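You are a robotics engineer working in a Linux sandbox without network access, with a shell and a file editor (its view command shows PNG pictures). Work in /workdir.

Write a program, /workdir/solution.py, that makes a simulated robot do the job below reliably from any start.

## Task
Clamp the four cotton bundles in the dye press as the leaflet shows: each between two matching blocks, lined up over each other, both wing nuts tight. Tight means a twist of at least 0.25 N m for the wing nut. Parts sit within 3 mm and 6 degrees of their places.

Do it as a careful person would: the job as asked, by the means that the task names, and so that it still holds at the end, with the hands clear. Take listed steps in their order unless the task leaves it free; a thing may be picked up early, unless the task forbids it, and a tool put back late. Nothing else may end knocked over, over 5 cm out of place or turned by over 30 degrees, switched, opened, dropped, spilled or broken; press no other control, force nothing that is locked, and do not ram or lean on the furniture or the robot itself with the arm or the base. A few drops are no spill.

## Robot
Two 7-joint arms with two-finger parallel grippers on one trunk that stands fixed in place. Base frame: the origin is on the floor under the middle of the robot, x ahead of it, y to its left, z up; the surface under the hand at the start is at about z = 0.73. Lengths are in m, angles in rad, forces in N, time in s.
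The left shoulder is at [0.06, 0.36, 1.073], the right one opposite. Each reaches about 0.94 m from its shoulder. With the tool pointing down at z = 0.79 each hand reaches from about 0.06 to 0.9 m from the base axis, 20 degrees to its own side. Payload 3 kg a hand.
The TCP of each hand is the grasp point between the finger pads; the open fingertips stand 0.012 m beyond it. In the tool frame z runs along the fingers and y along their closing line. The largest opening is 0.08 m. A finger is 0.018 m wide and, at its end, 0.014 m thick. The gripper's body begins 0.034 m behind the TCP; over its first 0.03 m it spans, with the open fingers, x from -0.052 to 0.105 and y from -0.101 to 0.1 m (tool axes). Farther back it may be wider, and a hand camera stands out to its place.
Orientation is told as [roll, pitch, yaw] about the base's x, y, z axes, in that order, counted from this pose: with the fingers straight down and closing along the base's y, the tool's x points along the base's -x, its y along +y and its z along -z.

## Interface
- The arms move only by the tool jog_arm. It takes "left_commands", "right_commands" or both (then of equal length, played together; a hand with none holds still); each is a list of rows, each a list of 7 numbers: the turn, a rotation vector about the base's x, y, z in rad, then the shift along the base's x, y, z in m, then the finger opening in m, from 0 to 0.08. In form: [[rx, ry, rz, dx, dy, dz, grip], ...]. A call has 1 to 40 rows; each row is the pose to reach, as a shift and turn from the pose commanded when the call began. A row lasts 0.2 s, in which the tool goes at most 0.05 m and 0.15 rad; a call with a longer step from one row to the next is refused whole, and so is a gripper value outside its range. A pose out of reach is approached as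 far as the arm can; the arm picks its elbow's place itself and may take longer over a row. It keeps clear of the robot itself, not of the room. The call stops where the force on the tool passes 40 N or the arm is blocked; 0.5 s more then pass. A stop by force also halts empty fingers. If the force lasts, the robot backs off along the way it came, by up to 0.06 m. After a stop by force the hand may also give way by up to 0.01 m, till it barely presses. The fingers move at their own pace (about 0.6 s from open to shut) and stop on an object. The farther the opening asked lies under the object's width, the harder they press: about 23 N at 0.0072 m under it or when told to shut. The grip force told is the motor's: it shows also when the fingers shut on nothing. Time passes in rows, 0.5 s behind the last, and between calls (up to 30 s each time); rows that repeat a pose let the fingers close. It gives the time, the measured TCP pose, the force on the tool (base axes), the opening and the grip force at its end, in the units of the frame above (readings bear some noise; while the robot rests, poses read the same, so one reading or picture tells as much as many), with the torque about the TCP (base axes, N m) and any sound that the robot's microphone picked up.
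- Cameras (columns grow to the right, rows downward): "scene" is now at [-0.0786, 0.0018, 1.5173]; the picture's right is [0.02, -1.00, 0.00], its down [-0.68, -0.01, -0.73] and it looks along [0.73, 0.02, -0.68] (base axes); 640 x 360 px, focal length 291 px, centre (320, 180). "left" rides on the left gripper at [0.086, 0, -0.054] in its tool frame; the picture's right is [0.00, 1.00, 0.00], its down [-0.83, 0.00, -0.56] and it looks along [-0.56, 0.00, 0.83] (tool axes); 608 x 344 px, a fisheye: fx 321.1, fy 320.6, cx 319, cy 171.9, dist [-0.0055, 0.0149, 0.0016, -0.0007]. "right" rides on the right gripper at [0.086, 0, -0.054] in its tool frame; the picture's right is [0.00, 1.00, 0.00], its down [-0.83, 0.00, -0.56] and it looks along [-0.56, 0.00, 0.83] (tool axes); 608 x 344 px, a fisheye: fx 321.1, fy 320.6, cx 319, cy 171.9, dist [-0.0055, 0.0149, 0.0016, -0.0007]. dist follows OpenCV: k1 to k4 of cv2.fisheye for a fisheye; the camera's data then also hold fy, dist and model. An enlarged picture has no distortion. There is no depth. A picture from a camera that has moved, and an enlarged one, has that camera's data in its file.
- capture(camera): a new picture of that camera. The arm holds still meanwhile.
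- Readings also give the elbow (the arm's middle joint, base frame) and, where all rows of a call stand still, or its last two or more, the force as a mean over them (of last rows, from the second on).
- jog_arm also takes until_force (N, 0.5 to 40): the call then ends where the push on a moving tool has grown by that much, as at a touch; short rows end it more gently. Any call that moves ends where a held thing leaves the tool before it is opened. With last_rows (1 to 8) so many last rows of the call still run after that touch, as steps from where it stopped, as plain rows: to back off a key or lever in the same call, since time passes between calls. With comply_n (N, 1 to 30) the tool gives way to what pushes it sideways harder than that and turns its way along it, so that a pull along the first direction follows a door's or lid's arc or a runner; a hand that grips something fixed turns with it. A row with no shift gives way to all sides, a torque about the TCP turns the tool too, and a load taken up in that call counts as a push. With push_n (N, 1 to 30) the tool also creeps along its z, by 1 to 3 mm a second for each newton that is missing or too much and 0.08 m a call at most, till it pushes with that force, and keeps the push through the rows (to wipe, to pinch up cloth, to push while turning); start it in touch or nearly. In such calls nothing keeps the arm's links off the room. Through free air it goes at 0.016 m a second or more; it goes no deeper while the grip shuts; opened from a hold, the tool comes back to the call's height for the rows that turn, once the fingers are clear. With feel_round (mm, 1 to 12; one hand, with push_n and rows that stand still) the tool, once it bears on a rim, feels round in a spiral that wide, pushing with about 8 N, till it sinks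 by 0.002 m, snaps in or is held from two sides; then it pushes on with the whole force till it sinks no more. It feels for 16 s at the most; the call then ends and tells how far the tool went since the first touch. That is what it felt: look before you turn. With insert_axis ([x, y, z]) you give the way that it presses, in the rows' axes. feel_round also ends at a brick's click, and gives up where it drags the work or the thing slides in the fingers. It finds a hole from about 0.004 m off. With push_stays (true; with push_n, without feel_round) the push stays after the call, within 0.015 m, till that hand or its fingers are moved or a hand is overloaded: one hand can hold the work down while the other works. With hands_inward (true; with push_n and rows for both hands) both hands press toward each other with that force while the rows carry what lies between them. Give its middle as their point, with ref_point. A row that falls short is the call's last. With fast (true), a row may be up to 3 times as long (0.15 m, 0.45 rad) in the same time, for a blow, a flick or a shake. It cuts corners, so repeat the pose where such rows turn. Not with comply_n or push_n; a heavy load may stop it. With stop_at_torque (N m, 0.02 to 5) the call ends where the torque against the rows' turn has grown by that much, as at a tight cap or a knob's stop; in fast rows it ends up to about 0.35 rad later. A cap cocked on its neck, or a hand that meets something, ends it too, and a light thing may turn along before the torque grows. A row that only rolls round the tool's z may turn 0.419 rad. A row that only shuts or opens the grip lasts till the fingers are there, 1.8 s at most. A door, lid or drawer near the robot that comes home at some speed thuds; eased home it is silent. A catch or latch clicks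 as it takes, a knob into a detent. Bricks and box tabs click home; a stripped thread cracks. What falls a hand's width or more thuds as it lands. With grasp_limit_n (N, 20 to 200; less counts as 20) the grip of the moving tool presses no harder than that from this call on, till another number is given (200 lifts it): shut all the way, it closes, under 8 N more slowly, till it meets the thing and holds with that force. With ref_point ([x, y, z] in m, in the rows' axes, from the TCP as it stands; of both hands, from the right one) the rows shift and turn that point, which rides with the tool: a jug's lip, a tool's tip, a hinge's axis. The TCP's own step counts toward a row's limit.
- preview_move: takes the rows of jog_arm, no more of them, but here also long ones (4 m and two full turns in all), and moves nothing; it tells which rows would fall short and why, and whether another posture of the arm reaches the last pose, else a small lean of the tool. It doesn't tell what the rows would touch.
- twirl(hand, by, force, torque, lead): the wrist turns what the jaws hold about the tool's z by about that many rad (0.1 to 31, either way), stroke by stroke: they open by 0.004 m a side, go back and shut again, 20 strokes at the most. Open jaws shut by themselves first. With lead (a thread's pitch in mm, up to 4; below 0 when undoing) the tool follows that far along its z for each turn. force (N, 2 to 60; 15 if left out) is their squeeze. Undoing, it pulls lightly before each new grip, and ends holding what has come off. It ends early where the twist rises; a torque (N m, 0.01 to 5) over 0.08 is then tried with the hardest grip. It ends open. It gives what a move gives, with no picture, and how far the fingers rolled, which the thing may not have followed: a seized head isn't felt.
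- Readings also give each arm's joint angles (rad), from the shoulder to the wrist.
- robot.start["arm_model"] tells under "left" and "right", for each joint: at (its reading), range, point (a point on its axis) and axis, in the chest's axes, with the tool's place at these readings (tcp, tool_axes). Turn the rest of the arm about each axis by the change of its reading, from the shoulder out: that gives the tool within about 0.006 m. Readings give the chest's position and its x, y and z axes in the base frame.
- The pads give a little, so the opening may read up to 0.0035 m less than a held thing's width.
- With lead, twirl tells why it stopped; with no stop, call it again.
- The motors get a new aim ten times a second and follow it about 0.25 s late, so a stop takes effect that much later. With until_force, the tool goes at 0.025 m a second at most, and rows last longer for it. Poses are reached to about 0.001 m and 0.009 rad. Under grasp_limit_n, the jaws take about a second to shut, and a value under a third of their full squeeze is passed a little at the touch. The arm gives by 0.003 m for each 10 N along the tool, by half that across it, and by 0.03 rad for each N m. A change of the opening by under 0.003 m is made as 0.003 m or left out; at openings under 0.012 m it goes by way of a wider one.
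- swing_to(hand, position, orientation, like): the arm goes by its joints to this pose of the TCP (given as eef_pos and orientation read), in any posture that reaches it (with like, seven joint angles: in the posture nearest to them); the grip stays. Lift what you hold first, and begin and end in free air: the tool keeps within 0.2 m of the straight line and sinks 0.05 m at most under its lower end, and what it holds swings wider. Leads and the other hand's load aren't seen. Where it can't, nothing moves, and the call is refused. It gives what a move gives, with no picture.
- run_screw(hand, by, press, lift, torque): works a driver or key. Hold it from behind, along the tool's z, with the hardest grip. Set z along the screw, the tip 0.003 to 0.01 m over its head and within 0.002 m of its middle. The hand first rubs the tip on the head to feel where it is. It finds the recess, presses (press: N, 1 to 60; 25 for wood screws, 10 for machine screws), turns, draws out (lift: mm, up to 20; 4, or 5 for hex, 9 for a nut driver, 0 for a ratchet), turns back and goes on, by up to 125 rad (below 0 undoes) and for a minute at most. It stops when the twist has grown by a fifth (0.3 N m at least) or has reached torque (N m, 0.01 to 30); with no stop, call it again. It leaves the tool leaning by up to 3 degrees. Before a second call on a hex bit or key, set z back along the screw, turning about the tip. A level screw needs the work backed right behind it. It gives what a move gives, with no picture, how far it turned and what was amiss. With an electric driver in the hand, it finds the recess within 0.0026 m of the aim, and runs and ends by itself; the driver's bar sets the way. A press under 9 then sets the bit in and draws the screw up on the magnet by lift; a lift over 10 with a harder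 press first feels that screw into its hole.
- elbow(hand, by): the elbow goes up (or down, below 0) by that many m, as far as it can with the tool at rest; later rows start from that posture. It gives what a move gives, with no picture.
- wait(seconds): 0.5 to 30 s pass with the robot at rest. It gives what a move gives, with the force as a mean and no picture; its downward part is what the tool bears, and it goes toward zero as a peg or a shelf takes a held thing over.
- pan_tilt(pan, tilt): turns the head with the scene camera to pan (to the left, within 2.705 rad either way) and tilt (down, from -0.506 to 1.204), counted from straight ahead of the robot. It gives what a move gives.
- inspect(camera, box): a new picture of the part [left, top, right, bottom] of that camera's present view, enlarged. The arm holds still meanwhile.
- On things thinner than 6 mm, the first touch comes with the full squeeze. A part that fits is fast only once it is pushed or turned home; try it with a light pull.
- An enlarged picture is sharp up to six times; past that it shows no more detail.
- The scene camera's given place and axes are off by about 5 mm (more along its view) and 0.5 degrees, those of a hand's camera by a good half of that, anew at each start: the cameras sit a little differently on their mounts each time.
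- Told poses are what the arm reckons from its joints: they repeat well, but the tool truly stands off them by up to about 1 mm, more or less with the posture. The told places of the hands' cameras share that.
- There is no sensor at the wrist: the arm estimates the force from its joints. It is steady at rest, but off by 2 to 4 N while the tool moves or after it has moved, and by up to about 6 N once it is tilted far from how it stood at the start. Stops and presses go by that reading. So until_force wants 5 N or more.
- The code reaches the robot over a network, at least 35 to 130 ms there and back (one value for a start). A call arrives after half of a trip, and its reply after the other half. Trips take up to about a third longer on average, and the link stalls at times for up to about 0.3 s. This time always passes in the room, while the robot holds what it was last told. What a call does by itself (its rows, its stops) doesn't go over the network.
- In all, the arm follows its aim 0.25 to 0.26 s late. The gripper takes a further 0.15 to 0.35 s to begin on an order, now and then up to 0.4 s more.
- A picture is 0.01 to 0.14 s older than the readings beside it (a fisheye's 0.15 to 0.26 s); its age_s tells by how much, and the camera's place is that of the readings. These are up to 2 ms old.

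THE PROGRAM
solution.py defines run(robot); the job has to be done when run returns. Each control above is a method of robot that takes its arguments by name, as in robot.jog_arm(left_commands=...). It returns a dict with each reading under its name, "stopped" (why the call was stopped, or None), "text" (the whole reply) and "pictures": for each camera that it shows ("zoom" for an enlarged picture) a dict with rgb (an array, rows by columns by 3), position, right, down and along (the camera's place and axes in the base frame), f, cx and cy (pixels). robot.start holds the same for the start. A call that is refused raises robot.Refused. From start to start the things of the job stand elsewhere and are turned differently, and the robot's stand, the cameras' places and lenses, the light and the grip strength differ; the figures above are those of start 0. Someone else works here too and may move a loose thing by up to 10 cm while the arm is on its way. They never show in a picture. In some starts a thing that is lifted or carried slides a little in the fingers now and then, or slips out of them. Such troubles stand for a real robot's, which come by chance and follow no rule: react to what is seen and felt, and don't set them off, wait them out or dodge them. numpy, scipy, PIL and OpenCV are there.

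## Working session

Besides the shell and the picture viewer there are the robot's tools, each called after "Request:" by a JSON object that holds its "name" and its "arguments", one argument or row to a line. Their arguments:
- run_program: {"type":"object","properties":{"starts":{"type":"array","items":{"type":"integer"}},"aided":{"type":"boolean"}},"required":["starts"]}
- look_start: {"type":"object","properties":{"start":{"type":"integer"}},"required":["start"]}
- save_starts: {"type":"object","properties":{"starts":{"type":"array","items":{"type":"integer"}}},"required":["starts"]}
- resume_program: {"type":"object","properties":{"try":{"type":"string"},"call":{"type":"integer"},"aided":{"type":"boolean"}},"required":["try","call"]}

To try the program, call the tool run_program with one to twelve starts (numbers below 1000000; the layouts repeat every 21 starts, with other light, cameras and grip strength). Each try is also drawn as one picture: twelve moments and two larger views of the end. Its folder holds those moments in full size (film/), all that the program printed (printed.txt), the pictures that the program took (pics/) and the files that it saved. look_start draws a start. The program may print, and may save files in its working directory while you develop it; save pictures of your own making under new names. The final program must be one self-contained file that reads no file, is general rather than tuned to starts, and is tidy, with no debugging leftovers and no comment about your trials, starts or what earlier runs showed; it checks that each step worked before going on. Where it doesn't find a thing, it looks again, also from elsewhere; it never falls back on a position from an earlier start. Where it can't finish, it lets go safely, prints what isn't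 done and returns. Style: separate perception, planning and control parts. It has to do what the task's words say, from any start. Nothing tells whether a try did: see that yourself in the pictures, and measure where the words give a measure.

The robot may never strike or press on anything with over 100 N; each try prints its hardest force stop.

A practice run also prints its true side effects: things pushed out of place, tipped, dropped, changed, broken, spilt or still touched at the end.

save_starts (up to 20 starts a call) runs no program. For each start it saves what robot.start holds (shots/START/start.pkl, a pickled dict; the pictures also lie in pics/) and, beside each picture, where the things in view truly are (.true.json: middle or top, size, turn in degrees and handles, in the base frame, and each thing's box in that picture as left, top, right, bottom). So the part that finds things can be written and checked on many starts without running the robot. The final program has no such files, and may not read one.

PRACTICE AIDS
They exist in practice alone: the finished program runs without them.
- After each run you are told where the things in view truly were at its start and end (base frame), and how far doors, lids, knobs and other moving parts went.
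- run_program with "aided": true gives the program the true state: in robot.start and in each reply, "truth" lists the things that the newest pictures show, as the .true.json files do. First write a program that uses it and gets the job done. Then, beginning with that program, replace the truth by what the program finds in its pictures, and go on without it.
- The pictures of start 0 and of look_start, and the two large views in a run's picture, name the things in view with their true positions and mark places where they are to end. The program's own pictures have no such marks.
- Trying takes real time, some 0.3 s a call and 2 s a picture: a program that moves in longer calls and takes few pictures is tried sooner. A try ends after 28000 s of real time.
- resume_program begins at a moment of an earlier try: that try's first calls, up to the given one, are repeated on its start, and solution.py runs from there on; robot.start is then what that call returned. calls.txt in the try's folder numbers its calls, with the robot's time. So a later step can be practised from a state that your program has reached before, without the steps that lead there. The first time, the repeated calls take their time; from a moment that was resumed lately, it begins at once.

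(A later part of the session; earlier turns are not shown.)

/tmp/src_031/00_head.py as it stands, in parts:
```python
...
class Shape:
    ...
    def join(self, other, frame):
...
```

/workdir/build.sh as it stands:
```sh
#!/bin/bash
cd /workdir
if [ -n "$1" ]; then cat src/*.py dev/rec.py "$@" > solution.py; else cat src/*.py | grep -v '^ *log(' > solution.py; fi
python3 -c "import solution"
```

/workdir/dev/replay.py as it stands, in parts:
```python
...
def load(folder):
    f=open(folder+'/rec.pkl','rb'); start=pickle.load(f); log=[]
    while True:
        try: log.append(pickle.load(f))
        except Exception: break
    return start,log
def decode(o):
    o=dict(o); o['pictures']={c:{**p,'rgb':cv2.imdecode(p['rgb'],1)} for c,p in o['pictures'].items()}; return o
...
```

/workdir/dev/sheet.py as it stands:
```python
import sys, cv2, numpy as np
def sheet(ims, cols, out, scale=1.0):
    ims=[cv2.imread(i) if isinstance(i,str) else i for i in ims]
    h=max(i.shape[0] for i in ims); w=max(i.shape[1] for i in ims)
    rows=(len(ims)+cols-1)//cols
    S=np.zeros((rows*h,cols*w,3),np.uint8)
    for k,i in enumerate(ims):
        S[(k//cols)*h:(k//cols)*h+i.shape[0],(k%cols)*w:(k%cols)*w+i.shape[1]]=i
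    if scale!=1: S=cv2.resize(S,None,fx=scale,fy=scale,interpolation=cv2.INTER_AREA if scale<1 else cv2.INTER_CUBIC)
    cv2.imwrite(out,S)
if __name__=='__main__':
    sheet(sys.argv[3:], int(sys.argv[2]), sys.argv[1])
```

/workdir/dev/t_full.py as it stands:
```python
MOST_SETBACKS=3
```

```bash
cd /workdir && cat src/20_perception.py
```

```text
# ======================================================================================
# Perception
# ======================================================================================

def camera_pose(picture):
    axes = np.stack([picture["right"], picture["down"], picture["along"]], 1)
    return pose(picture["position"], turn=Rotation.from_matrix(axes).as_rotvec())


def sample(image, pixels):
    return cv2.remap(image, pixels.astype(np.float32), None, cv2.INTER_LINEAR,
                     borderMode=cv2.BORDER_REPLICATE)


class View:
    """A picture without distortion, its camera's pose and the bodies that stand before the lens."""

    def __init__(self, picture, frame, hiders=(), tool=None):
        self.rgb = cv2.GaussianBlur(picture["rgb"].astype(np.float32), (0, 0), 0.8)
        self.size = np.array(self.rgb.shape[1::-1])
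        self.focal = picture["f"]
        self.centre = np.array([picture["cx"], picture["cy"]]) - 0.5
        self.pose, self.eye = frame, frame[:3, 3]
        self.hiders, self.tool = list(hiders), tool
        self._edge_maps, self._blurred = {}, {1: self.rgb}

    def shift(self, change):
        self.pose = change @ self.pose
        self.eye = self.pose[:3, 3]

    def project(self, points):
        local = (points - self.eye) @ self.pose[:3, :3]
        return self.centre + self.focal * local[..., :2] / np.maximum(local[..., 2:], 1e-3)

    def shows(self, points):
        pixels = self.project(points)
        return ((pixels > 3) & (pixels < self.size - 4)).all(-1)

    def along_rays(self, points, z):
        """Where the lines of sight through the points meet the level z."""
        rays = points - self.eye
        return self.eye + rays * (z - self.eye[2]) / np.minimum(rays[..., 2:], -1e-3)

    def on_level(self, pixels, z):
        return self.along_rays(apply(self.pose, with_z((pixels - self.centre) / self.focal, 1)), z)

    def pixel_size(self, points):
        return max(np.median((points - self.eye) @ self.pose[:3, 2]), 0.02) / self.focal

    def outline(self, shape, frame, hiders):
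        """The edge samples of a body that show here: their indices, pixels and normals."""
        shown = shape.visible(apply(inv(frame), self.eye))
        points = apply(frame, shape.points[shown])
        clear = self.shows(points)
        for other, place in self.hiders + list(hiders):
            back = inv(place)
            clear[clear] = ~other.hides(apply(back, points[clear]), apply(back, self.eye), 0.001)
        shown, points = shown[clear], points[clear]
        pixels = self.project(points)
        along = unit(self.project(points + 1e-4 * shape.tangents[shown] @ frame[:3, :3].T) - pixels)
        return shown, pixels, along[:, ::-1] * [-1, 1]

    def edge_maps(self, shrink):
        """How clearly the shrunk picture has an edge at each pixel, for eight directions."""
        if shrink not in self._edge_maps:
            small = cv2.resize(self.rgb, None, fx=1 / shrink, fy=1 / shrink, interpolation=cv2.INTER_AREA)
            across, down = (cv2.Sobel(small, -1, *order, scale=1 / 8) for order in ((1, 0), (0, 1)))
            light = cv2.blur(small.mean(2), (3, 3)) + 25
            slopes = np.array([norm(c * across + s * down, axis=2) / light
                               for c, s in heading(np.arange(8) * np.pi / 8).astype(np.float32)])
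            slopes = np.maximum(slopes - np.roll(slopes, 4, 0), 0)
            self._edge_maps[shrink] = np.array([cv2.GaussianBlur(s / (s + 0.08), (0, 0), 0.7) for s in slopes])
        return self._edge_maps[shrink]

    def nearest_edges(self, pixels, normals, reach, coarse):
        """For each pixel the way along its normal to the likeliest edge; nan where there is none."""
        if coarse not in self._blurred:
            self._blurred[coarse] = cv2.GaussianBlur(self.rgb, (0, 0), 0.8 * np.sqrt(coarse ** 2 - 1))
        image, normals, reach = self._blurred[coarse], normals * coarse, max(2.5, reach / coarse)
        ways = np.arange(-np.ceil(reach) - 1.5, np.ceil(reach) + 1.6, 0.5)
        lines = pixels[:, None] + ways[:, None] * normals[:, None]
        sideways = (normals[:, ::-1] * [1, -1])[:, None]
        colours = sum(sample(image, lines + k * sideways) for k in (-2, -1, 0, 1, 2)) / 5
        slope = norm(colours[:, 4:] - colours[:, :-4], axis=2) / 2
        before, here, after = slope[:, :-2], slope[:, 1:-1], slope[:, 2:]
        contrast = here / (colours[:, 3:-3].mean(2) + 25)
        merit = (contrast / (contrast + 0.08) * np.exp(-1.4 * (ways[3:-3] / reach) ** 2)
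                 * ((here > before) & (here >= after) & (contrast > 0.025)))
        best = np.arange(len(pixels)), merit.argmax(1)
        fine = 0.25 * (before - after)[best] / np.minimum((before - 2 * here + after)[best], -1e-9)
        return np.where(merit[best] > 0, coarse * (ways[3:-3][best[1]] + fine), np.nan)


@dataclass
class Fit:
    """A body's pose, how many of its edge samples could show and how many lie on edges."""
    pose: np.ndarray
    shown: int
    met: int

    @property
    def support(self):
        return self.met / max(self.shown, 25)

    @property
    def evidence(self):
        return self.met - 0.55 * self.shown


def adjust(scene, spread, reaches, start=0.0):
    """Find the numbers for which the edges of a scene lie best on the edges in its pictures.

    scene(numbers) lists (view, shape, pose, hiders); spread tells how far from 0 each number may
    be expected. Edges are sought within each of the reaches in turn. Gives the numbers and the fits.
    """
    spread = np.maximum(spread, 1e-7)
    numbers = np.zeros(len(spread)) + start
    for reach in reaches:
        matches = []
        for view, shape, frame, hiders in scene(numbers):
            shown, pixels, normals = view.outline(shape, frame, hiders)
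            points, ways, size = shape.points[shown], np.zeros(0), 1.0
            if len(shown):
                size = view.pixel_size(apply(frame, points))
                ways = view.nearest_edges(pixels, normals, reach / size, max(1, int(shape.fuzz / size)))
            found = ~np.isnan(ways)
            targets = pixels[found] + ways[found, None] * normals[found]
            matches.append((points[found], targets, normals[found] / max(0.6, shape.fuzz / size), len(shown)))

        def misses(values):
            return [((view.project(apply(frame, points)) - targets) * normals).sum(1)
                    for (view, _, frame, _), (points, targets, normals, _) in zip(scene(values), matches)]

        miss = np.concatenate(misses(numbers))
        slopes = np.stack([np.concatenate(misses(numbers + 1e-6 * axis)) - miss
                           for axis in np.eye(len(numbers))], 1) / 1e-6
        shares = np.concatenate([np.full(len(m[0]), min(1, 80 / max(m[3], 1))) for m in matches])
        change = np.zeros(len(numbers))
        for slack in np.geomspace(max(1.0, reach / 0.0004), 1, 6):
            weights = shares / (1 + ((miss + slopes @ change) / slack) ** 2)
            change = -np.linalg.solve(slopes.T @ (weights[:, None] * slopes) + np.diag(spread ** -2.0),
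                                      slopes.T @ (weights * miss) + numbers / spread ** 2)
        numbers = numbers + change
    return numbers, [Fit(sight[2], match[3], int((np.abs(miss) < 2).sum()))
                     for sight, match, miss in zip(scene(numbers), matches, misses(numbers))]


def search(view, shape, guesses, span, hiders=(), axes=EYE[:2, :3]):
    """Slide each guessed pose over the span along two axes; gives them best first."""
    size = view.pixel_size(guesses[0][:3, 3])
    shrink = max(1, round(span / 8 / size))
    maps = view.edge_maps(shrink)
    count = min(10, int(np.ceil(span / size / shrink)))
    shifts = grid(*[np.linspace(-span, span, 2 * count + 1)] * 2) @ axes
    ranked = []
    for guess in guesses:
        shown, _, normals = view.outline(shape, guess, hiders)
        if len(shown) < 12:
            continue
        some = slice(None, None, 1 + len(shown) // 220)
        directions = np.round(np.arctan2(normals[some, 1], normals[some, 0]) * 8 / np.pi).astype(int) % 8
        pixels = view.project(apply(guess, shape.points[shown[some]]) + shifts[:, None])
        cells = np.clip((pixels + 0.5) / shrink, 0, np.array(maps.shape[:0:-1]) - 1).astype(int)
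        scores = maps[directions, cells[..., 1], cells[..., 0]].mean(1)
        ranked.append((scores.max(), pose(shifts[scores.argmax()]) @ guess))
    return [frame for _, frame in sorted(ranked, key=lambda entry: -entry[0])]


# How far a pose may be off its guess: along x, y and z, then about them.
RESTING = (0.005, 0.005, 0, 0, 0, 0.2)
STEADY = (0.0005, 0.0005, 0.0003, 0, 0, 0.001)
LYING = (0.005, 0.005, 0, 0.1, 0.1, 0.2)
ASKEW = (0.005, 0.005, 0.0001, 0.01, 0.01, 0.2)
UNSURE = (0.005, 0.005, 0.003, 0.1, 0.1, 0.2)
ON_THREAD = (0.0002, 0.0002, 0.005, 0.02, 0.02, 0.2)
UNCALIBRATED = (0.01, 0.01, 0.005, 0.01, 0.01, 0.05)


def freedom(frame):
    """The spread of the pose of a part that rests like that."""
    return RESTING if tilt_of(frame) < 0.01 else LYING if is_on_side(frame) else UNSURE


def refine(view, shape, start, reach, spread=RESTING, hiders=()):
    """The fit of a body whose edges are all within reach of where the start pose puts them."""
    spin = np.r_[0, 0, 0, start[:3, 2]] * shape.is_round

    def scene(change):
        return [(view, shape, moved(start, change - spin * (spin @ change)), hiders)]

    return adjust(scene, spread, (reach, 0.0015, 0.001, 0.0006))[1][0]


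def locate(view, shape, guesses, span, spread=RESTING, hiders=(), axes=EYE[:2, :3], tries=2):
    """The best fit of a body near one of the guessed poses."""
    fits = []
    for start in search(view, shape, guesses, span, hiders, axes)[:tries]:
        fits.append(refine(view, shape, start, max(0.0015, span / 5), spread, hiders))
        if fits[-1].support < 0.85:
            fits += [refine(view, shape, nearer, 0.001, spread, hiders)
                     for nearer in search(view, shape, [start], span / 4, hiders, axes)]
    return max(fits, key=lambda fit: fit.support, default=Fit(guesses[0], 100, 0))


def tints(rgb):
    """Log ratios of red and blue to green, which shade leaves much as they are, and log green."""
    logs = np.log(rgb + 6)
    return np.stack([logs[..., 0] - logs[..., 1], logs[..., 2] - logs[..., 1], logs[..., 1]], -1)


def find_mat(view):
    """The pose of the green mat, its x pointing away from the robot; None if it isn't in view."""
    tint = tints(view.rgb)
    green = ((tint[..., 0] < -0.25) & (tint[..., 1] < 0.2)).astype(np.uint8)
    green = cv2.morphologyEx(green, cv2.MORPH_OPEN, np.ones((2, 2), np.uint8))
    count, labels, stats, _ = cv2.connectedComponentsWithStats(green, connectivity=4)
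    if count < 2:
        return None
    pixels = np.argwhere(labels == 1 + stats[1:, cv2.CC_STAT_AREA].argmax())[:, ::-1]
    middle, sides, angle = cv2.minAreaRect(view.on_level(pixels, MAT_Z)[:, :2].astype(np.float32))
    if np.abs(np.sort(sides) / MAT_SIZE - 1).max() > 0.25:
        return None
    return pose((*middle, MAT_Z), wrap(np.radians(angle + 90 * (sides[0] > sides[1])), np.pi))


def resting_poses(kind, spot, bench):
    """The heights and tilts that a part may have about a spot: on the table, on a ledge or across its edge."""
    reach = min(kind.radius, 0.03)
    if past_mat(bench.mat, spot) > reach - 0.012:
        yield pose(UP * TABLE_Z)
    ledges = [(apply(bench.mat, with_z(rectangle(*MAT_SIZE), 0))[:, :2], TABLE_Z, MAT_THICKNESS)]
    if bench.press is not None:
        ledges += [(part.footprint, MAT_Z, part.kind.height) for part in [bench.base, *bench.loose] if part.kind is not NUT]
    for outline, floor, height in ledges:
        overs = ((spot[:2] - outline) * outward(outline)).sum(1)
        hinge = np.cross(UP, with_z(outward(outline)[overs.argmax()], 0))
        if overs.max() < 0.008:
            yield pose(UP * (floor + height))
        for past in (0.15 * reach, 0.6 * reach) if -0.014 < overs.max() < reach + 0.006 else ():
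            tilt = np.arcsin(min(0.8, height / (reach + past)))
            yield pose(UP * (floor + reach * np.sin(tilt)), turn=tilt * hinge)


def attitudes(kind, axis=0.0):
    """The ways in which a part may lie on a level, each at all its yaws; a long part lies along the axis."""
    if kind.radius > 0.1:
        return [swivelled(EYE, axis + np.add.outer((0, np.pi)[:3 - kind.folds], np.arange(-2, 3) * 0.02).ravel())]
    ways = [swivelled(EYE, [0] if kind.shape.is_round else np.arange(0, 2 * np.pi / kind.folds - 0.01, np.pi / 18))]
    if kind.lying is not None:
        ways += [[pose(yaw=yaw) @ kind.lying @ pose(yaw=roll) for yaw in np.arange(30) * np.pi / 15]
                 for roll in (NUT_ROLLS if kind is NUT else [0])]
    return ways


@dataclass
class Blob:
    middle: np.ndarray
    radius: float  # of the largest disc that it holds
    length: float  # of its core
    axis: float


class Clutter:
    """A map, on and around the mat, of what a view shows to be neither mat nor table."""

    CELL = 0.001
    LOW, HIGH = -WORK_SIZE / 2, WORK_SIZE / 2 + [0.012, 0]

    def __init__(self, view, mat):
        self.view, self.mat = view, mat
        axes = [np.arange(low, high, self.CELL) for low, high in zip(self.LOW, self.HIGH)]
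        local = grid(*axes).reshape(len(axes[0]), -1, 2)
        points = apply(mat, with_z(local, 0))
        tint = tints(sample(view.rgb, view.project(points)))
        outside, shown = box_gap(local, MAT_SIZE / 2), view.shows(points)
        on_mat, on_table = shown & (outside < -0.003), shown & (outside > 0.012)
        green = np.median(tint[on_mat], axis=0)
        self.mask = (on_mat & ((tint[..., 0] > green[0] + 0.27) | (tint[..., 2] < green[2] - 1))).astype(np.uint8)
        if on_table.any():
            change = tint - np.median(tint[on_table], axis=0)
            self.mask |= on_table & ((norm(change[..., :2], axis=-1) > 0.12) | (change[..., 2] < -0.9))
        self.mask = cv2.morphologyEx(self.mask, cv2.MORPH_CLOSE, np.ones((3, 3), np.uint8))
        _, labels, stats, _ = cv2.connectedComponentsWithStats(1 - self.mask, connectivity=4)
        self.mask[(stats[:, cv2.CC_STAT_AREA] * self.CELL ** 2 < 0.002)[labels]] = 1
        self.whole = self.mask.copy()
        self.judged = on_mat | on_table
        for body in view.hiders:
            self.erase(body, 0.012)

    def cells(self, points):
        local = apply(inv(self.mat), self.view.along_rays(points, MAT_Z))[..., :2]
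        return np.clip((local - self.LOW) / self.CELL, -9999, 9999)[..., ::-1].round().astype(np.int32)

    def silhouette(self, body):
        shape, frame = body
        image = np.zeros_like(self.mask)
        for corners in shape.corners:
            cv2.fillConvexPoly(image, cv2.convexHull(self.cells(apply(frame, corners))), 1)
        return image

    def bears_out(self, part, unseen=False):
        """Whether the map is filled where the part would show; the given answer if it wouldn't show."""
< truncated lines 303-304 >
...7) if inside.any() else unseen

    def erase(self, body, margin=0.004):
        size = 2 * round(margin / self.CELL) + 1
        self.mask[cv2.dilate(self.silhouette(body), np.ones((size, size), np.uint8)) > 0] = 0

    def blobs(self):
        """What is left on the map, thickest first; the caller erases what it makes out."""
        for _ in range(60):
            depth = cv2.distanceTransform(np.pad(self.mask, 1), cv2.DIST_L2, 5)[1:-1, 1:-1]
            peak = np.unravel_index(depth.argmax(), depth.shape)
            radius = float(depth[peak])
            if radius * self.CELL < 0.0025:
                return
            labels = cv2.connectedComponents((depth > 0.72 * radius).astype(np.uint8))[1]
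            core = labels == labels[peak]
            points = apply(self.mat, with_z(np.argwhere(core) * self.CELL + self.LOW, 0))
            middle = points.mean(0)
            axis = np.linalg.svd((points - middle).T @ (points - middle))[0][:, 0]
            yield Blob(middle, radius * self.CELL, np.ptp(points @ axis), np.arctan2(axis[1], axis[0]))
            if self.mask[peak]:
                self.mask[cv2.distanceTransform((~core).astype(np.uint8), cv2.DIST_L2, 5) < radius] = 0


def likely_kinds(blob):
    if blob.length > 0.13:
        return (BASE,) if blob.radius > 0.042 else PLANKS if blob.radius > 0.022 else ()
    sizes = (((BUNDLE,), 0.023, 0.05), (BLOCKS, 0.014, 0.034), ((WASHER,), 0.003, 0.02), ((NUT,), 0, 0.016))
    return [kind for kinds, least, most in sizes if least < blob.radius < most for kind in kinds]


def is_found(kind, fit):
    return fit.support > (0.6 if kind is BUNDLE else 0.68)


def fit_blob(view, blob, kind, bench):
    """The best fit of that kind of part to a blob; odd ways of lying have to fit better."""
    fits, hiders = [], bench.bodies()[:1]
    for rest in resting_poses(kind, view.along_rays(blob.middle, MAT_Z + kind.height / 2), bench):
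        rest[:2, 3] = view.along_rays(blob.middle, rest[2, 3] + kind.height / 2)[:2]
        oddness = 0.08 * (tilt_of(rest) > 0 or rest[2, 3] > MAT_Z + 0.001)
        for turns in attitudes(kind, blob.axis):
            fit = locate(view, kind.shape, [rest @ turn for turn in turns], 0.014, freedom(rest @ turns[0]), hiders)
            fits.append(replace(fit, met=fit.met - oddness * fit.shown))
        if max(fit.support for fit in fits) > 0.9:
            break
    return max(fits, key=lambda fit: fit.support)


def find_stray(view, kind, bench):
    """A part of that kind that has fallen on the press, or None."""
    fits = []
    for ledge in [bench.base] + [bench.placed(step) for step in bench.stack if step in bench.tops or step.kind in PLANKS]:
        far = ledge.kind.outline.max(0) // 0.03
        spots = with_z(0.03 * grid(*[np.arange(-count, count + 1) for count in far]), ledge.kind.height)
        for turns in attitudes(kind)[:2]:
            guesses = [ledge.pose @ pose(spot) @ turn for spot in spots for turn in turns]
            fits.append(locate(view, kind.shape, guesses, 0.018, ASKEW, [bench.press_body], tries=4))
    best = max(fits, key=lambda fit: fit.evidence)
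    log("stray", best, best.pose)
    return Part(kind, best.pose) if best.support > 0.8 else None


def find_again(view, part, hiders=(), span=0.012, spreads=None, yaws=(0,)):
    """The pose of a part that should be about where it was."""
    guesses = swivelled(part.pose, yaws)
    if part.kind is NUT:
        guesses = [unrolled(guess) @ pose(yaw=roll) for guess in guesses for roll in NUT_ROLLS]
    for spread in spreads or (freedom(part.pose), UNSURE):
        fit = locate(view, part.kind.shape, guesses, span, spread, hiders, tries=3)
        log("seen", fit, part.pose)
        if is_found(part.kind, fit):
            return fit.pose
    raise Trouble(f"the {part.kind.name} isn't where it was expected")


def follow_load(view, load):
    """Bring a load's pose up to date; gives whether it has shifted in the fingers."""
    shape, before = load.kind.shape, view.tool @ load.seeming
    fit = locate(view, shape, [before], 0.006, UNSURE, axes=view.tool[:3, 1:3].T)
    log("held", fit, before)
    if not is_found(load.kind, fit):
        raise Trouble(f"the {load.kind.name} has slipped in the fingers")
    shown, pixels, normals = view.outline(shape, before, ())
    points = apply(fit.pose, shape.points[shown])
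    if np.std(((view.project(points) - pixels) * normals).sum(1)) * view.pixel_size(points) < 0.00045:
        return False
    load.pose, load.seeming = inv(view.tool) @ fit.pose @ inv(load.seeming) @ load.pose, inv(view.tool) @ fit.pose
    log("SLID")
    return True


def follow_press(view, bench, landmark=(BASE.shape, EYE), hiders=()):
    """The pose of the press, which shouldn't have moved, from a body that is given in its frame."""
    shape, place = landmark
    hiders = [*hiders, *(bench.placed(step).body for step in bench.stack if step.kind.shape is not shape)]
    fit = refine(view, shape, bench.press @ place, 0.002, STEADY, hiders)
    log("press", fit, bench.press @ place)
    if fit.support < 0.6:
        raise Trouble("the press isn't where it was")
    return fit.pose @ inv(place)


def find_press(view, bench):
    """The pose of the press with all that is in it, where it may have been moved."""
    shape, before = bench.press_body
    for tiles, turns in ((0, 3), (2, 12)):
        shifts = with_z(0.05 * grid(*[np.arange(-tiles, tiles + 1)] * 2), 0)
        guesses = [pose(shift) @ frame for frame in swivelled(at_height(before, MAT_Z), np.arange(-turns, turns + 1) * 0.04)
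                   for shift in shifts]
        fit = locate(view, shape, guesses, 0.025, tries=3)
        log("whole press", fit, before)
        if fit.support > 0.6:
            return fit.pose
    raise Trouble("the press can't be made out")


def find_nut(view, seat, hiders=()):
    """The pose of the nut on the rod over that seat; None if there is none."""
    guesses = swivelled(raised(seat, 0.005), np.arange(24) * np.pi / 24)
    fit = locate(view, NUT.shape, guesses, 0.008, ON_THREAD, hiders, np.array([UP, 0.2 * view.pose[:3, 0]]), tries=4)
    log("nut", fit, seat)
    return fit.pose if is_found(NUT, fit) else None


def check_tops(view, bench, slack, others=()):
    """Take the uppermost parts off the stack that the view shows to be gone or out of place."""
    for step in bench.tops:
        part, hiders = bench.placed(step), [bench.without(step).press_body, *others]
        if step.kind is NUT or len(view.outline(*part.body, hiders)[0]) < 0.25 * len(step.kind.shape.points):
            continue
        fit = refine(view, *part.body, 0.002, ASKEW, hiders)
        if fit.support < 0.8:
            farther = locate(view, step.kind.shape, swivelled(part.pose, np.arange(-3, 4) * 0.1), 0.012, ASKEW, hiders)
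            fit = farther if farther.support > fit.support + 0.1 else fit
        miss = inv(part.pose) @ fit.pose
        log("top", fit, part.pose)
        if is_found(step.kind, fit) and (norm(miss[:3, 3]) > 0.0022 + slack or norm(turn_of(miss)) > 0.07 + 20 * slack):
            bench.stack.remove(step)
            bench.loose.append(Part(step.kind, levelled(fit.pose) if tilt_of(fit.pose) < 0.04 else fit.pose))
        elif fit.support < 0.35:
            bench.stack.remove(step)


class Sight(NamedTuple):
    """A body as a camera shows it that isn't calibrated yet."""
    camera: str
    view: View
    shape: Shape
    fit: Fit

    @property
    def place(self):
        """Its pose if it stands on the mat's level."""
        return pose(self.view.along_rays(self.fit.pose[:3, 3], MAT_Z), yaw_of(self.fit.pose))


class Eyes:
    """The three cameras, with what has been learnt about how they sit on their mounts."""

    def __init__(self, link):
        self.link = link
        self.lenses = dict(link.robot.start["pictures"])
        self.mounts = {hand: inv(link.tool(hand)) @ camera_pose(self.lenses[hand]) for hand in HANDS}
        self.corrections = {camera: EYE for camera in self.lenses}
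        self.are_calibrated = False

    def box_around(self, camera, points):
        """The part of a camera's picture that holds the points."""
        lens = self.lenses[camera]
        frame = self.link.tool(camera) @ self.mounts[camera] if camera in HANDS else camera_pose(lens)
        local = apply(inv(frame @ self.corrections[camera]), points)
        off_axis = np.arctan2(norm(local[:, :2], axis=1), local[:, 2])
        spread = off_axis if "dist" in lens else np.tan(np.minimum(off_axis, 1.4))
        pixels = lens["f"] * spread[:, None] * unit(local[:, :2]) + [lens["cx"], lens["cy"]]
        size = np.array(lens["rgb"].shape[1::-1])
        half = np.maximum(np.ptp(pixels, axis=0), size / 7) / 2
        middle = np.clip((pixels.min(0) + pixels.max(0)) / 2, 20 - half, size - 20 + half)
        return [int(v) for v in np.r_[np.maximum(middle - half, 0), np.minimum(middle + half + 1, size)]]

    def view(self, camera, picture):
        if camera not in HANDS:
            return View(picture, camera_pose(picture) @ self.corrections[camera])
        frame = pose(self.link.offsets[camera]) @ camera_pose(picture)
        tool = frame @ inv(self.mounts[camera])
        return View(picture, frame @ self.corrections[camera], [(hand_shape(self.link.width(camera)), tool)], tool)

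    def look(self, camera, points):
        """An enlarged view of the points."""
        self.link.come_to_rest()
        reply = self.link.call("inspect", camera=camera, box=self.box_around(camera, np.array(points)))
        return self.view(camera, reply["pictures"]["zoom"])

    def look_at(self, camera, *bodies, margin=0.01):
        corners = np.concatenate([apply(frame, np.concatenate(shape.corners)) for shape, frame in bodies])
        return self.look(camera, (corners[:, None] + with_z(rectangle(2, 2) * margin, 0)).reshape(-1, 3))

    def look_at_load(self, arm, *bodies):
        return self.look_at(arm.hand, (arm.load.kind.shape, arm.aim @ arm.load.pose), *bodies)

    def sight(self, camera, shape, guess):
        view = self.look_at(camera, (shape, guess))
        return Sight(camera, view, shape, locate(view, shape, swivelled(guess, np.arange(-2, 3) * 0.01), 0.03, UNCALIBRATED))

    def sight_pads(self, hand):
        pads = pad_shape(self.link.width(hand))
        view = self.look(hand, apply(self.link.tool(hand), pads.points))
        view.hiders = []
        guesses = [pose(depth * unit(view.tool[:3, 3] - view.eye)) @ view.tool for depth in np.arange(-4, 5) * 0.0015]
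        return Sight(hand, view, pads, locate(view, pads, guesses, 0.008, (0.004,) * 6, axes=view.pose[:3, :2].T))

    def sight_mat(self):
        """The head turns to other sides if the mat isn't in view."""
        for head in (None, (0, 0.75), (0.5, 0.75), (-0.5, 0.75), (0, 1.1), (0, 0.4)):
            if head:
                self.link.call("pan_tilt", pan=head[0], tilt=head[1])
            self.lenses["scene"] = self.link.call("capture", camera="scene")["pictures"]["scene"]
            rough = find_mat(self.view("scene", self.lenses["scene"]))
            sight = rough is not None and self.sight("scene", MAT, rough)
            if sight and sight.fit.support > 0.6:
                return sight
        raise Trouble("the mat with the parts isn't in view")

    def survey(self, camera, bench):
        """Forget the loose parts that a camera shows to be gone, and add the missing ones that it shows."""
        clutter = Clutter(self.look(camera, apply(bench.mat, with_z(rectangle(*WORK_SIZE + [0.04, 0]), 0))), bench.mat)
        bench.loose = [part for part in bench.loose if clutter.bears_out(part, unseen=True)]
        for body in bench.bodies():
            clutter.erase(body)
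        views, wanted = [], bench.missing
        for blob in clutter.blobs():
            kinds = [kind for kind in likely_kinds(blob) if kind in wanted & bench.missing]
            if not kinds:
                continue
            half = (0.15, 0.07) if blob.length > 0.13 else (0.05, 0.05)
            around = apply(pose(blob.middle, blob.axis), with_z(2 * rectangle(*half), 0))
            view = next((view for view in views if view.shows(around).all()), None) or self.look(camera, around)
            views.append(view)
            fits = {kind: fit_blob(view, blob, kind, bench) for kind in kinds}
            found = [Part(kind, fit.pose) for kind, fit in fits.items() if is_found(kind, fit)]
            part = max(filter(clutter.bears_out, found), default=None,
                       key=lambda part: fits[part.kind].evidence * part.kind.shape.step)
            if part:
                log(camera + " " + part.kind.name, fits[part.kind], EYE)
                clutter.erase(part.body)
                bench.add(part)

    def calibrate(self, sights):
        """Learn how the cameras sit and how far the arms are off; gives the poses of the mat and the press."""
        places = {sight.shape: sight.place for sight in sights if sight.shape in (MAT, BASE.shape)}
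        spreads = {"scene": (0.007,) * 3 + (0.009,) * 3, **dict.fromkeys(places, (0.02, 0.02, 0, 0, 0, 0.1))}
        for hand in HANDS:
            spreads[hand], spreads[hand + " arm"] = (0.003,) * 3 + (0.005,) * 3, (0.0008,) * 3 + (0,) * 3
        spreads.update({sight.view: (0.0003,) * 3 + (0.001,) * 3 for sight in sights if sight.shape in places})
        spread = np.concatenate(list(spreads.values()))

        def scene(numbers):
            changes, listed = dict(zip(spreads, numbers.reshape(-1, 6))), []
            for camera, view, shape, _ in sights:
                true = view.tool
                if shape in places:
                    true = moved(places[shape], changes[shape] + changes[view] - changes.get(camera + " arm", 0))
                listed.append((view, shape, view.pose @ inv(view.pose @ moved(EYE, changes[camera])) @ true, ()))
            return listed

        def mismatch(numbers):
            pixels = [view.project(apply(seeming, shape.points[::9])) - view.project(apply(sight.fit.pose, shape.points[::9]))
                      for (view, shape, seeming, _), sight in zip(scene(numbers * spread), sights)]
            return np.r_[np.concatenate(pixels).ravel() / 2, numbers]

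        start = least_squares(mismatch, np.zeros(len(spread)), max_nfev=8).x * spread
        numbers, fits = adjust(scene, spread, (0.001, 0.0008, 0.0006), start)
        log("calibration", np.array([fit.support * 100 for fit in fits]))
        if min(fit.support for fit in fits) < 0.55:
            raise Trouble("the cameras don't agree on where the press is")
        changes = dict(zip(spreads, numbers.reshape(-1, 6)))
        for camera in self.corrections:
            self.corrections[camera] = self.corrections[camera] @ moved(EYE, changes[camera])
        for hand in HANDS:
            self.link.offsets[hand] += changes[hand + " arm"][:3]
        self.are_calibrated = True
        return [moved(places[shape], changes[shape]) for shape in (MAT, BASE.shape)]
```

```bash
cd /workdir && ./build.sh dev/t_full.py && cat > /tmp/tq.py <<'E'
import sys; sys.path.insert(0,'/workdir/dev')
from replay import *
for st in sys.argv[1:]:
    folder='/workdir/runs/035_start'+st
    start,log=load(folder)
    lines=open(folder+'/log.txt').read().split('\n')
    acts=[int(l.split()[0]) for l in lines if ' twist ' in l]
    nuts={int(l.split()[0]):l for l in lines if l.split()[1:2]==['nut'] and l.split()[2] not in('set','turned')}
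    out=[]
    for n in range(acts[0]-6,acts[-1]+3):
        name,kw,o=log[n-1]
        if n in nuts: out.append('\n z=%s'%nuts[n].split('[')[1].split(']')[0].split()[2])
        if name!='jog_arm': continue
        h='left' if 'left_commands' in kw else 'right'
        r=np.array(kw[h+'_commands'])
        t=o[h+'_ft_torque'][2]
        if len(r)==1: out.append('%s(%d)'%('S' if r[0,6]==0 else 'O',t*100))
        elif np.abs(r[-1,3:6]).max()<1e-6: out.append(('%s%.1f:%d'%(h[0].upper(),-r[-1,2],t*100)) if r[-1,6]==0 else 'b(%d)'%(t*100))
    print('== ',st,' '.join(out))
E
python3 /tmp/tq.py 3 7
```

```text
==  3 
 z=6.0 b(31) S(28) R2.1:28 O(28) 
 z=8.0 b(5) S(5) L2.8:-7 O(0) b(3) S(0) L3.1:-18 O(-12) b(-14) S(-13) L3.1:-18 O(-12) b(3) S(3) L3.1:7 O(9) 
 z=6.1 b(9) S(9) L3.1:-5 O(-3) b(10) S(10) L3.1:-11 O(-6) b(-6) S(-7) L3.1:5 O(5) b(3) S(1) L3.1:-8 O(-8) 
 z=3.4 b(3) b(-3) S(-5) L3.1:-3 O(-4) b(3) S(5) L3.1:4 O(2) b(-6) S(-5) L3.1:-6 O(-6) 
 z=1.8 
 z=0.8 b(-13) S(-18) L0.3:-15 L0.3:-17 L0.3:-12 L0.3:-17 L0.3:-19 L0.3:-7 L0.3:-8 L0.3:-5 L0.3:0 L0.3:-5 L0.1:-7 O(-13) 
 z=5.7 b(12) S(15) R0.3:14 R0.3:17 R0.3:24 R0.1:24 R0.1:20 R0.1:28 R0.1:20 R0.1:18 R0.3:25 R0.1:37 R0.1:32 R0.1:7 R0.3:18 R0.3:13 R0.3:9 R0.1:25 O(25) 
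 z=0.6 b(0) S(-3) L0.3:-8 L0.3:-8 L0.3:-18 L0.3:0 L0.3:15 L0.3:-3 L0.3:-3 L0.3:-2 L0.3:5 L0.3:-3 L0.1:-12 O(-7) 
 z=5.0 b(12) S(15) R0.3:17 R0.3:23 R0.1:27 R0.1:36 R0.1:41 O(35) 
 z=-0.1 b(2) S(3) L0.3:17 L0.3:4 L0.3:3 L0.3:8 L0.3:-4 L0.3:-3 L0.3:-2 L0.3:18 L0.3:9 L0.3:10 L0.1:3 O(-1) 
 z=5.0 b(39) S(38) R0.1:38 R0.1:26 R0.1:8 R0.1:14 R0.1:16 R0.1:24 R0.1:20 R0.1:24 R0.1:34 R0.1:26 R0.1:30 R0.1:32 R0.1:41 O(32) 
 z=-0.3 b(8) S(7) L0.3:92 O(-5) 
 z=1.1 b(9) S(1) R0.1:1 R0.1:14 R0.1:18 R0.1:30 R0.1:49 O(30) 
 z=1.4 b(1) S(0) L0.1:43 O(3)
==  7 
 z=5.9 b(-13) S(-4) R2.8:-25 O(-13) b(1) S(0) R3.1:-11 O(-7) b(-18) S(-6) R3.1:-20 O(-17) b(-12) S(-7) R3.1:9 O(8) 
 z=3.1 b(-30) b(-40) S(-40) R3.1:-10 O(-16) b(-3) S(0) R3.1:-8 O(-6) 
 z=1.9 b(-22) S(-22) R3.1:-30 O(-9) 
 z=1.6 
 z=8.1 b(-1) S(-1) L2.1:0 O(4) b(2) S(9) L3.1:12 O(1) b(9) S(-5) L3.1:2 O(2) b(12) S(9) L3.1:-3 O(0) 
 z=5.8 b(-3) S(0) L3.1:-2 O(3) b(4) S(2) L3.1:-3 O(-5) b(9) S(11) L3.1:-4 O(11) b(2) S(3) L3.1:11 O(11) 
 z=3.4 b(5) S(5) L3.1:7 O(10) b(4) S(5) L3.1:-2 O(7) b(3) S(4) L3.1:5 O(6) 
 z=1.4 
 z=1.4 b(12) S(12) L0.3:2 L0.3:15 L0.3:-5 L0.3:6 L0.3:4 L0.3:3 L0.3:2 L0.3:1 L0.3:2 L0.3:1 L0.1:-1 O(2) 
 z=1.7 b(-19) S(-16) R0.3:-6 R0.3:-3 R0.3:-48 R0.3:-18 R0.3:-24 R0.3:-2 R0.3:-9 R0.3:-1 R0.3:-26 R0.3:11 R0.1:-4 O(-1) 
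 z=0.7 b(9) S(5) L0.3:9 L0.3:7 L0.3:22 L0.1:31 L0.1:22 L0.1:24 L0.1:30 L0.1:24 L0.1:14 L0.3:53 O(14) 
 z=1.1 b(-10) S(-23) R0.3:-5 R0.3:17 R0.3:-4 R0.3:7 R0.3:-2 R0.3:17 R0.3:28 R0.1:9 R0.3:25 R0.1:2 R0.3:10 R0.2:13 O(-18) 
 z=0.5 b(8) S(14) L0.1:33 L0.1:59 O(3) 
 z=0.5 b(-6) S(-6) R0.3:25 R0.1:53 O(-10) 
 z=0.4 b(0) S(3) L0.1:36 L0.1:84 O(11) 
 z=0.5 b(-6) S(-15) R0.1:11 R0.1:25 R0.1:32 R0.1:42 O(-21)
```

```bash
cd /workdir && cat dev/sheet.py; cat > /tmp/v.py <<'E'
import sys; sys.path.insert(0,'/workdir/dev')
from replay import *
folder='/workdir/runs/035_start3'
start,log=load(folder)
lines=open(folder+'/log.txt').read().split('\n')
acts=[int(l.split()[0]) for l in lines if ' twist ' in l]
pr=[int(l.split()[0]) for l in lines if l.split()[1:2]==['press'] and int(l.split()[0])>acts[0]-12]
print(pr)
ims=[]
for n in pr:
    o=decode(log[n-1][2]); im=np.ascontiguousarray(o['pictures']['zoom']['rgb'][:,:,::-1]); cv2.putText(im,str(n)+log[n-1][1]['camera'],(4,26),0,0.9,(0,255,255),2); ims.append(im)
sheet(ims,cols=5,scale=0.5)
print([l for l in lines if l and int(l.split()[0]) in pr])
E
python3 /tmp/v.py
```

```text
import sys, cv2, numpy as np
def sheet(ims, cols, out, scale=1.0):
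    ims=[cv2.imread(i) if isinstance(i,str) else i for i in ims]
    h=max(i.shape[0] for i in ims); w=max(i.shape[1] for i in ims)
    rows=(len(ims)+cols-1)//cols
    S=np.zeros((rows*h,cols*w,3),np.uint8)
    for k,i in enumerate(ims):
        S[(k//cols)*h:(k//cols)*h+i.shape[0],(k%cols)*w:(k%cols)*w+i.shape[1]]=i
    if scale!=1: S=cv2.resize(S,None,fx=scale,fy=scale,interpolation=cv2.INTER_AREA if scale<1 else cv2.INTER_CUBIC)
    cv2.imwrite(out,S)
if __name__=='__main__':
    sheet(sys.argv[3:], int(sys.argv[2]), sys.argv[1])
[608, 621, 692, 716, 744, 768, 785, 809, 834, 847, 864]Traceback (most recent call last):
  File "/tmp/v.py", line 12, in <module>
    sheet(ims,cols=5,scale=0.5)
    ~~~~~^^^^^^^^^^^^^^^^^^^^^^
TypeError: sheet() missing 1 required positional argument: 'out'
```

```bash
cd /workdir && sed -i "s#sheet(ims,cols=5,scale=0.5)#sheet(ims[1:],5,'/tmp/s.png',0.6)#" /tmp/v.py && python3 /tmp/v.py
```

```text
[608, 621, 692, 716, 744, 768, 785, 809, 834, 847, 864]
['608 press 0.93/254 [-0.2 -0.2 -0.0] [-0.0 -0.0 0.0]', '621 press 0.72/280 [0.3 0.3 0.1] [-0.0 0.0 0.0]', '692 press 0.72/281 [-0.7 0.3 -0.1] [-0.0 -0.0 0.1]', '716 press 0.94/234 [-0.2 -0.4 0.1] [0.0 -0.0 0.0]', '744 press 0.77/281 [-0.0 0.3 0.1] [-0.0 -0.0 0.0]', '768 press 0.95/235 [-0.5 -0.1 -0.1] [-0.0 -0.0 -0.0]', '785 press 0.80/280 [0.2 0.2 -0.0] [0.0 -0.0 0.0]', '809 press 0.95/234 [0.1 0.2 0.0] [-0.0 -0.0 0.0]', '834 press 0.85/282 [-0.8 0.5 -0.0] [0.0 0.0 -0.1]', '847 press 0.62/235 [-0.4 1.0 -0.0] [0.0 0.0 -0.1]', '864 press 0.62/281 [-0.2 0.2 -0.0] [0.0 -0.0 -0.0]']
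```

View /tmp/s.png

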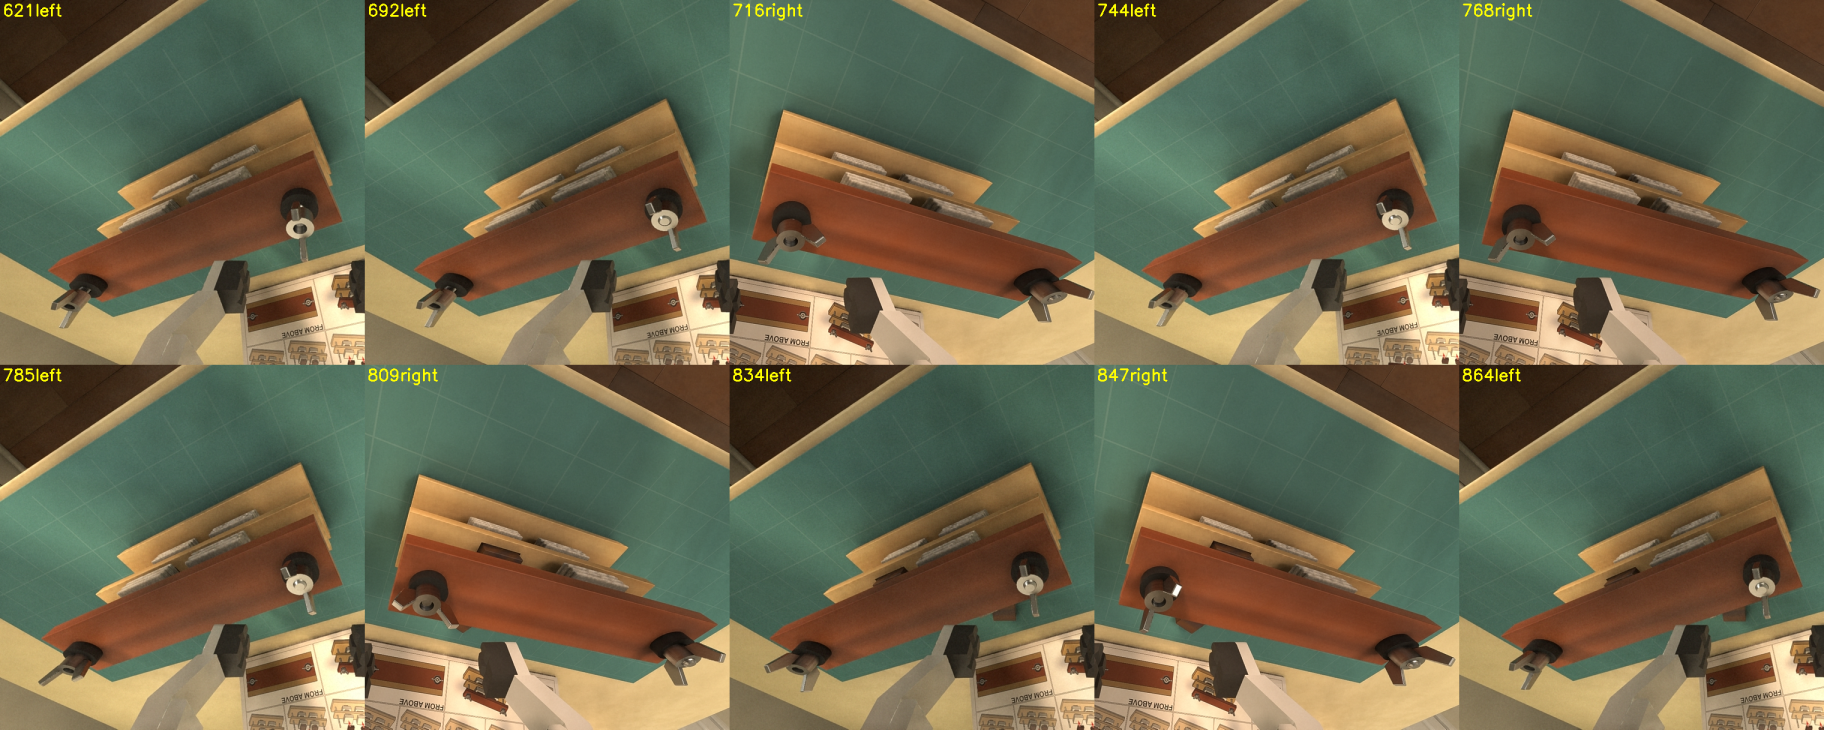

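```bash
cd /workdir && for s in 1 3 4 6 7 9 23 29; do echo "== $s"; grep -n -B4 TROUBLE runs/035_start$s/log.txt | cut -d- -f2- | cut -c1-150 | grep -v "^-$" | head -42; done
```

```text
== 1
320 held 0.83/104 [2.6 0.6 -6.0] [-0.7 -0.7 -0.3]
320 SLID
320 press 1.00/95 [-0.1 0.1 0.0] [-0.0 0.0 -0.0]
321 stop stopped in row 2 (left hand): the held thing left the tool; the commanded pose is now the measured one
168:321 TROUBLE stopped in row 2 (left hand): the held thing left the tool; the commanded pose is now the measured one
== 3
34 scene wing nut 0.92/156 [636.4 -69.2 739.0] [-0.0 -0.0 89.9]
34 ACTION MOVE washer right g0 (0.688 -0.129 0.739 y-30 t0)->(0.619 -0.006 0.739 y-30 t0)
37 seen 0.08/88 [-11.7 7.7 -0.0] [-0.0 0.0 0.0]
37 seen 0.11/87 [-10.2 5.6 0.3] [-12.7 -0.2 0.0]
24:37 TROUBLE the washer isn't where it was expected
== 4
80 seen 0.99/72 [-0.0 -0.0 0.0] [-0.0 -0.0 -0.0]
84 held 1.00/74 [-1.0 -0.3 0.8] [-1.3 0.8 -0.9]
90 seen 0.46/143 [-2.7 -10.4 0.0] [-0.2 17.7 -2.1]
90 seen 0.47/143 [-3.1 -10.4 0.6] [-0.3 17.8 -1.9]
43:90 TROUBLE the wing nut isn't where it was expected
== 6
102 seen 0.96/79 [-1.8 -0.6 1.2] [-0.2 1.5 0.4]
106 held 0.97/78 [0.0 -0.1 0.0] [0.6 -0.7 0.1]
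112 seen 0.50/143 [-10.7 4.1 0.0] [-13.0 11.3 0.9]
112 seen 0.52/155 [-13.9 -8.8 4.1] [-25.9 -5.5 26.5]
50:112 TROUBLE the wing nut isn't where it was expected
175 top 0.94/54 [0.1 -0.5 0.1] [0.3 -0.3 -0.3]
175 ACTION MOUNT 1 hexagon block left g1 (0.745 0.323 0.739 y-94 t0)->(0.716 -0.074 0.760 y-93 t0)
179 seen 0.29/80 [-13.1 3.2 -0.0] [-0.0 -0.0 3.5]
179 seen 0.31/86 [-12.3 4.2 -7.7] [4.6 -2.4 4.1]
80:179 TROUBLE the hexagon block isn't where it was expected
195 width -0.7
197 seen 0.90/63 [0.0 -0.9 0.0] [-0.0 0.0 -0.1]
197 seen 1.00/64 [-0.0 1.9 1.3] [1.5 -0.2 0.4]
199 stop stopped in row 4 (left hand): the held thing left the tool; the commanded pose is now the measured one heard: thud
91:199 TROUBLE stopped in row 4 (left hand): the held thing left the tool; the commanded pose is now the measured one
515 lowered False 0.4 [-0.6 -1.0 -2.1]
519 top 1.00/90 [0.6 0.5 0.1] [0.3 -0.1 -0.3]
519 ACTION DRAG clamp bar right (0.927 -0.190 0.767 y169 t44)->(0.799 -0.227 0.766 y154 t25)
522 stop stopped in row 36 (right hand): the arm was blocked; the commanded pose is now the measured one
258:522 TROUBLE stopped in row 36 (right hand): the arm was blocked; the commanded pose is now the measured one
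529 top 0.88/257 [0.4 0.4 -0.0] [-0.1 1.1 -0.3]
529 top 0.93/90 [1.4 0.2 0.0] [0.3 0.2 -0.3]
532 ACTION DRAG clamp bar right (0.927 -0.190 0.767 y169 t44)->(0.799 -0.227 0.766 y154 t25)
533 stop stopped in row 36 (right hand): the force on the tool passed its limit at 77 N (the readings are from after the stop); the commanded pose is 
265:533 TROUBLE stopped in row 36 (right hand): the force on the tool passed its limit at 77 N (the readings are from after the stop); the commanded p
540 top 0.89/256 [0.6 0.4 -0.0] [-0.1 1.1 -0.1]
540 top 0.96/90 [2.1 0.4 0.0] [1.0 0.2 0.1]
543 ACTION DRAG clamp bar right (0.927 -0.190 0.767 y169 t44)->(0.799 -0.227 0.766 y154 t25)
544 stop stopped in row 36 (right hand): the arm was blocked; the commanded pose is now the measured one
272:544 TROUBLE stopped in row 36 (right hand): the arm was blocked; the commanded pose is now the measured one
568 lowered False -0.8 [0.2 -1.1 0.9]
572 top 1.00/90 [-0.2 1.2 0.1] [0.2 -0.3 0.6]
572 ACTION DRAG clamp bar right (0.927 -0.190 0.767 y169 t44)->(0.799 -0.227 0.766 y154 t25)
576 seen 1.00/107 [2.2 1.2 -0.0] [-0.0 -0.0 0.1]
289:578 TROUBLE the arm fell short of its aim
== 7
== 9
57 width -1.1
59 seen 1.00/62 [0.3 -0.3 0.0] [0.0 -0.0 -0.0]
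59 seen 1.00/62 [-0.8 0.1 0.6] [0.3 0.1 0.0]
61 stop stopped in row 10 (right hand): the held thing left the tool; the commanded pose is now the measured one heard: thud
30:61 TROUBLE stopped in row 10 (right hand): the held thing left the tool; the commanded pose is now the measured one
270 width -0.1
272 seen 0.99/181 [-0.0 -0.1 -0.0] [-0.0 -0.0 0.0]
272 seen 0.99/180 [-0.0 -0.1 -0.1] [-0.2 -0.1 -0.0]
273 stop stopped in row 4 (left hand): the held thing left the tool; the commanded pose is now the measured one
131:273 TROUBLE stopped in row 4 (left hand): the held thing left the tool; the commanded pose is now the measured one
538 width -2.1
540 seen 0.97/147 [1.2 -0.1 0.0] [-0.8 -0.5 -0.3]
540 seen 0.97/149 [-1.9 -0.6 1.2] [0.8 0.1 1.1]
542 stop stopped in row 28 (right hand): the held thing left the tool; the commanded pose is now the measured one
273:542 TROUBLE stopped in row 28 (right hand): the held thing left the tool; the commanded pose is now the measured one
== 23
533 press 0.98/280 [1.1 -0.5 0.6] [0.0 0.0 -0.0]
533 seen 0.97/263 [2.1 -1.0 0.0] [-0.0 0.0 0.1]
533 top 0.88/260 [1.5 0.3 0.0] [0.0 1.1 0.1]
533 top 0.99/85 [1.8 2.4 0.0] [0.3 1.2 0.3]
253:533 TROUBLE what the clamp bar is to lie on has been moved
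582 press 0.95/280 [1.2 -0.6 0.7] [-0.0 0.0 0.0]
582 seen 0.95/263 [1.6 -0.4 -0.0] [-0.0 0.0 0.1]
582 top 0.86/259 [1.5 0.2 0.0] [0.1 1.1 0.1]
582 top 0.99/79 [2.6 1.1 0.0] [0.4 0.9 0.4]
280:582 TROUBLE what the clamp bar is to lie on has been moved
686 top 1.00/288 [0.7 1.1 -0.1] [0.0 -0.6 0.2]
686 ACTION MOVE wing nut left g7 (0.715 0.518 0.738 y99 t90)->(0.746 0.569 0.743 y90 t32)
691 seen 0.25/125 [0.2 -2.5 0.0] [-17.9 -3.7 3.0]
691 seen 0.23/119 [-1.9 -1.9 -2.1] [-17.2 0.4 -1.5]
337:691 TROUBLE the wing nut isn't where it was expected
== 29
```

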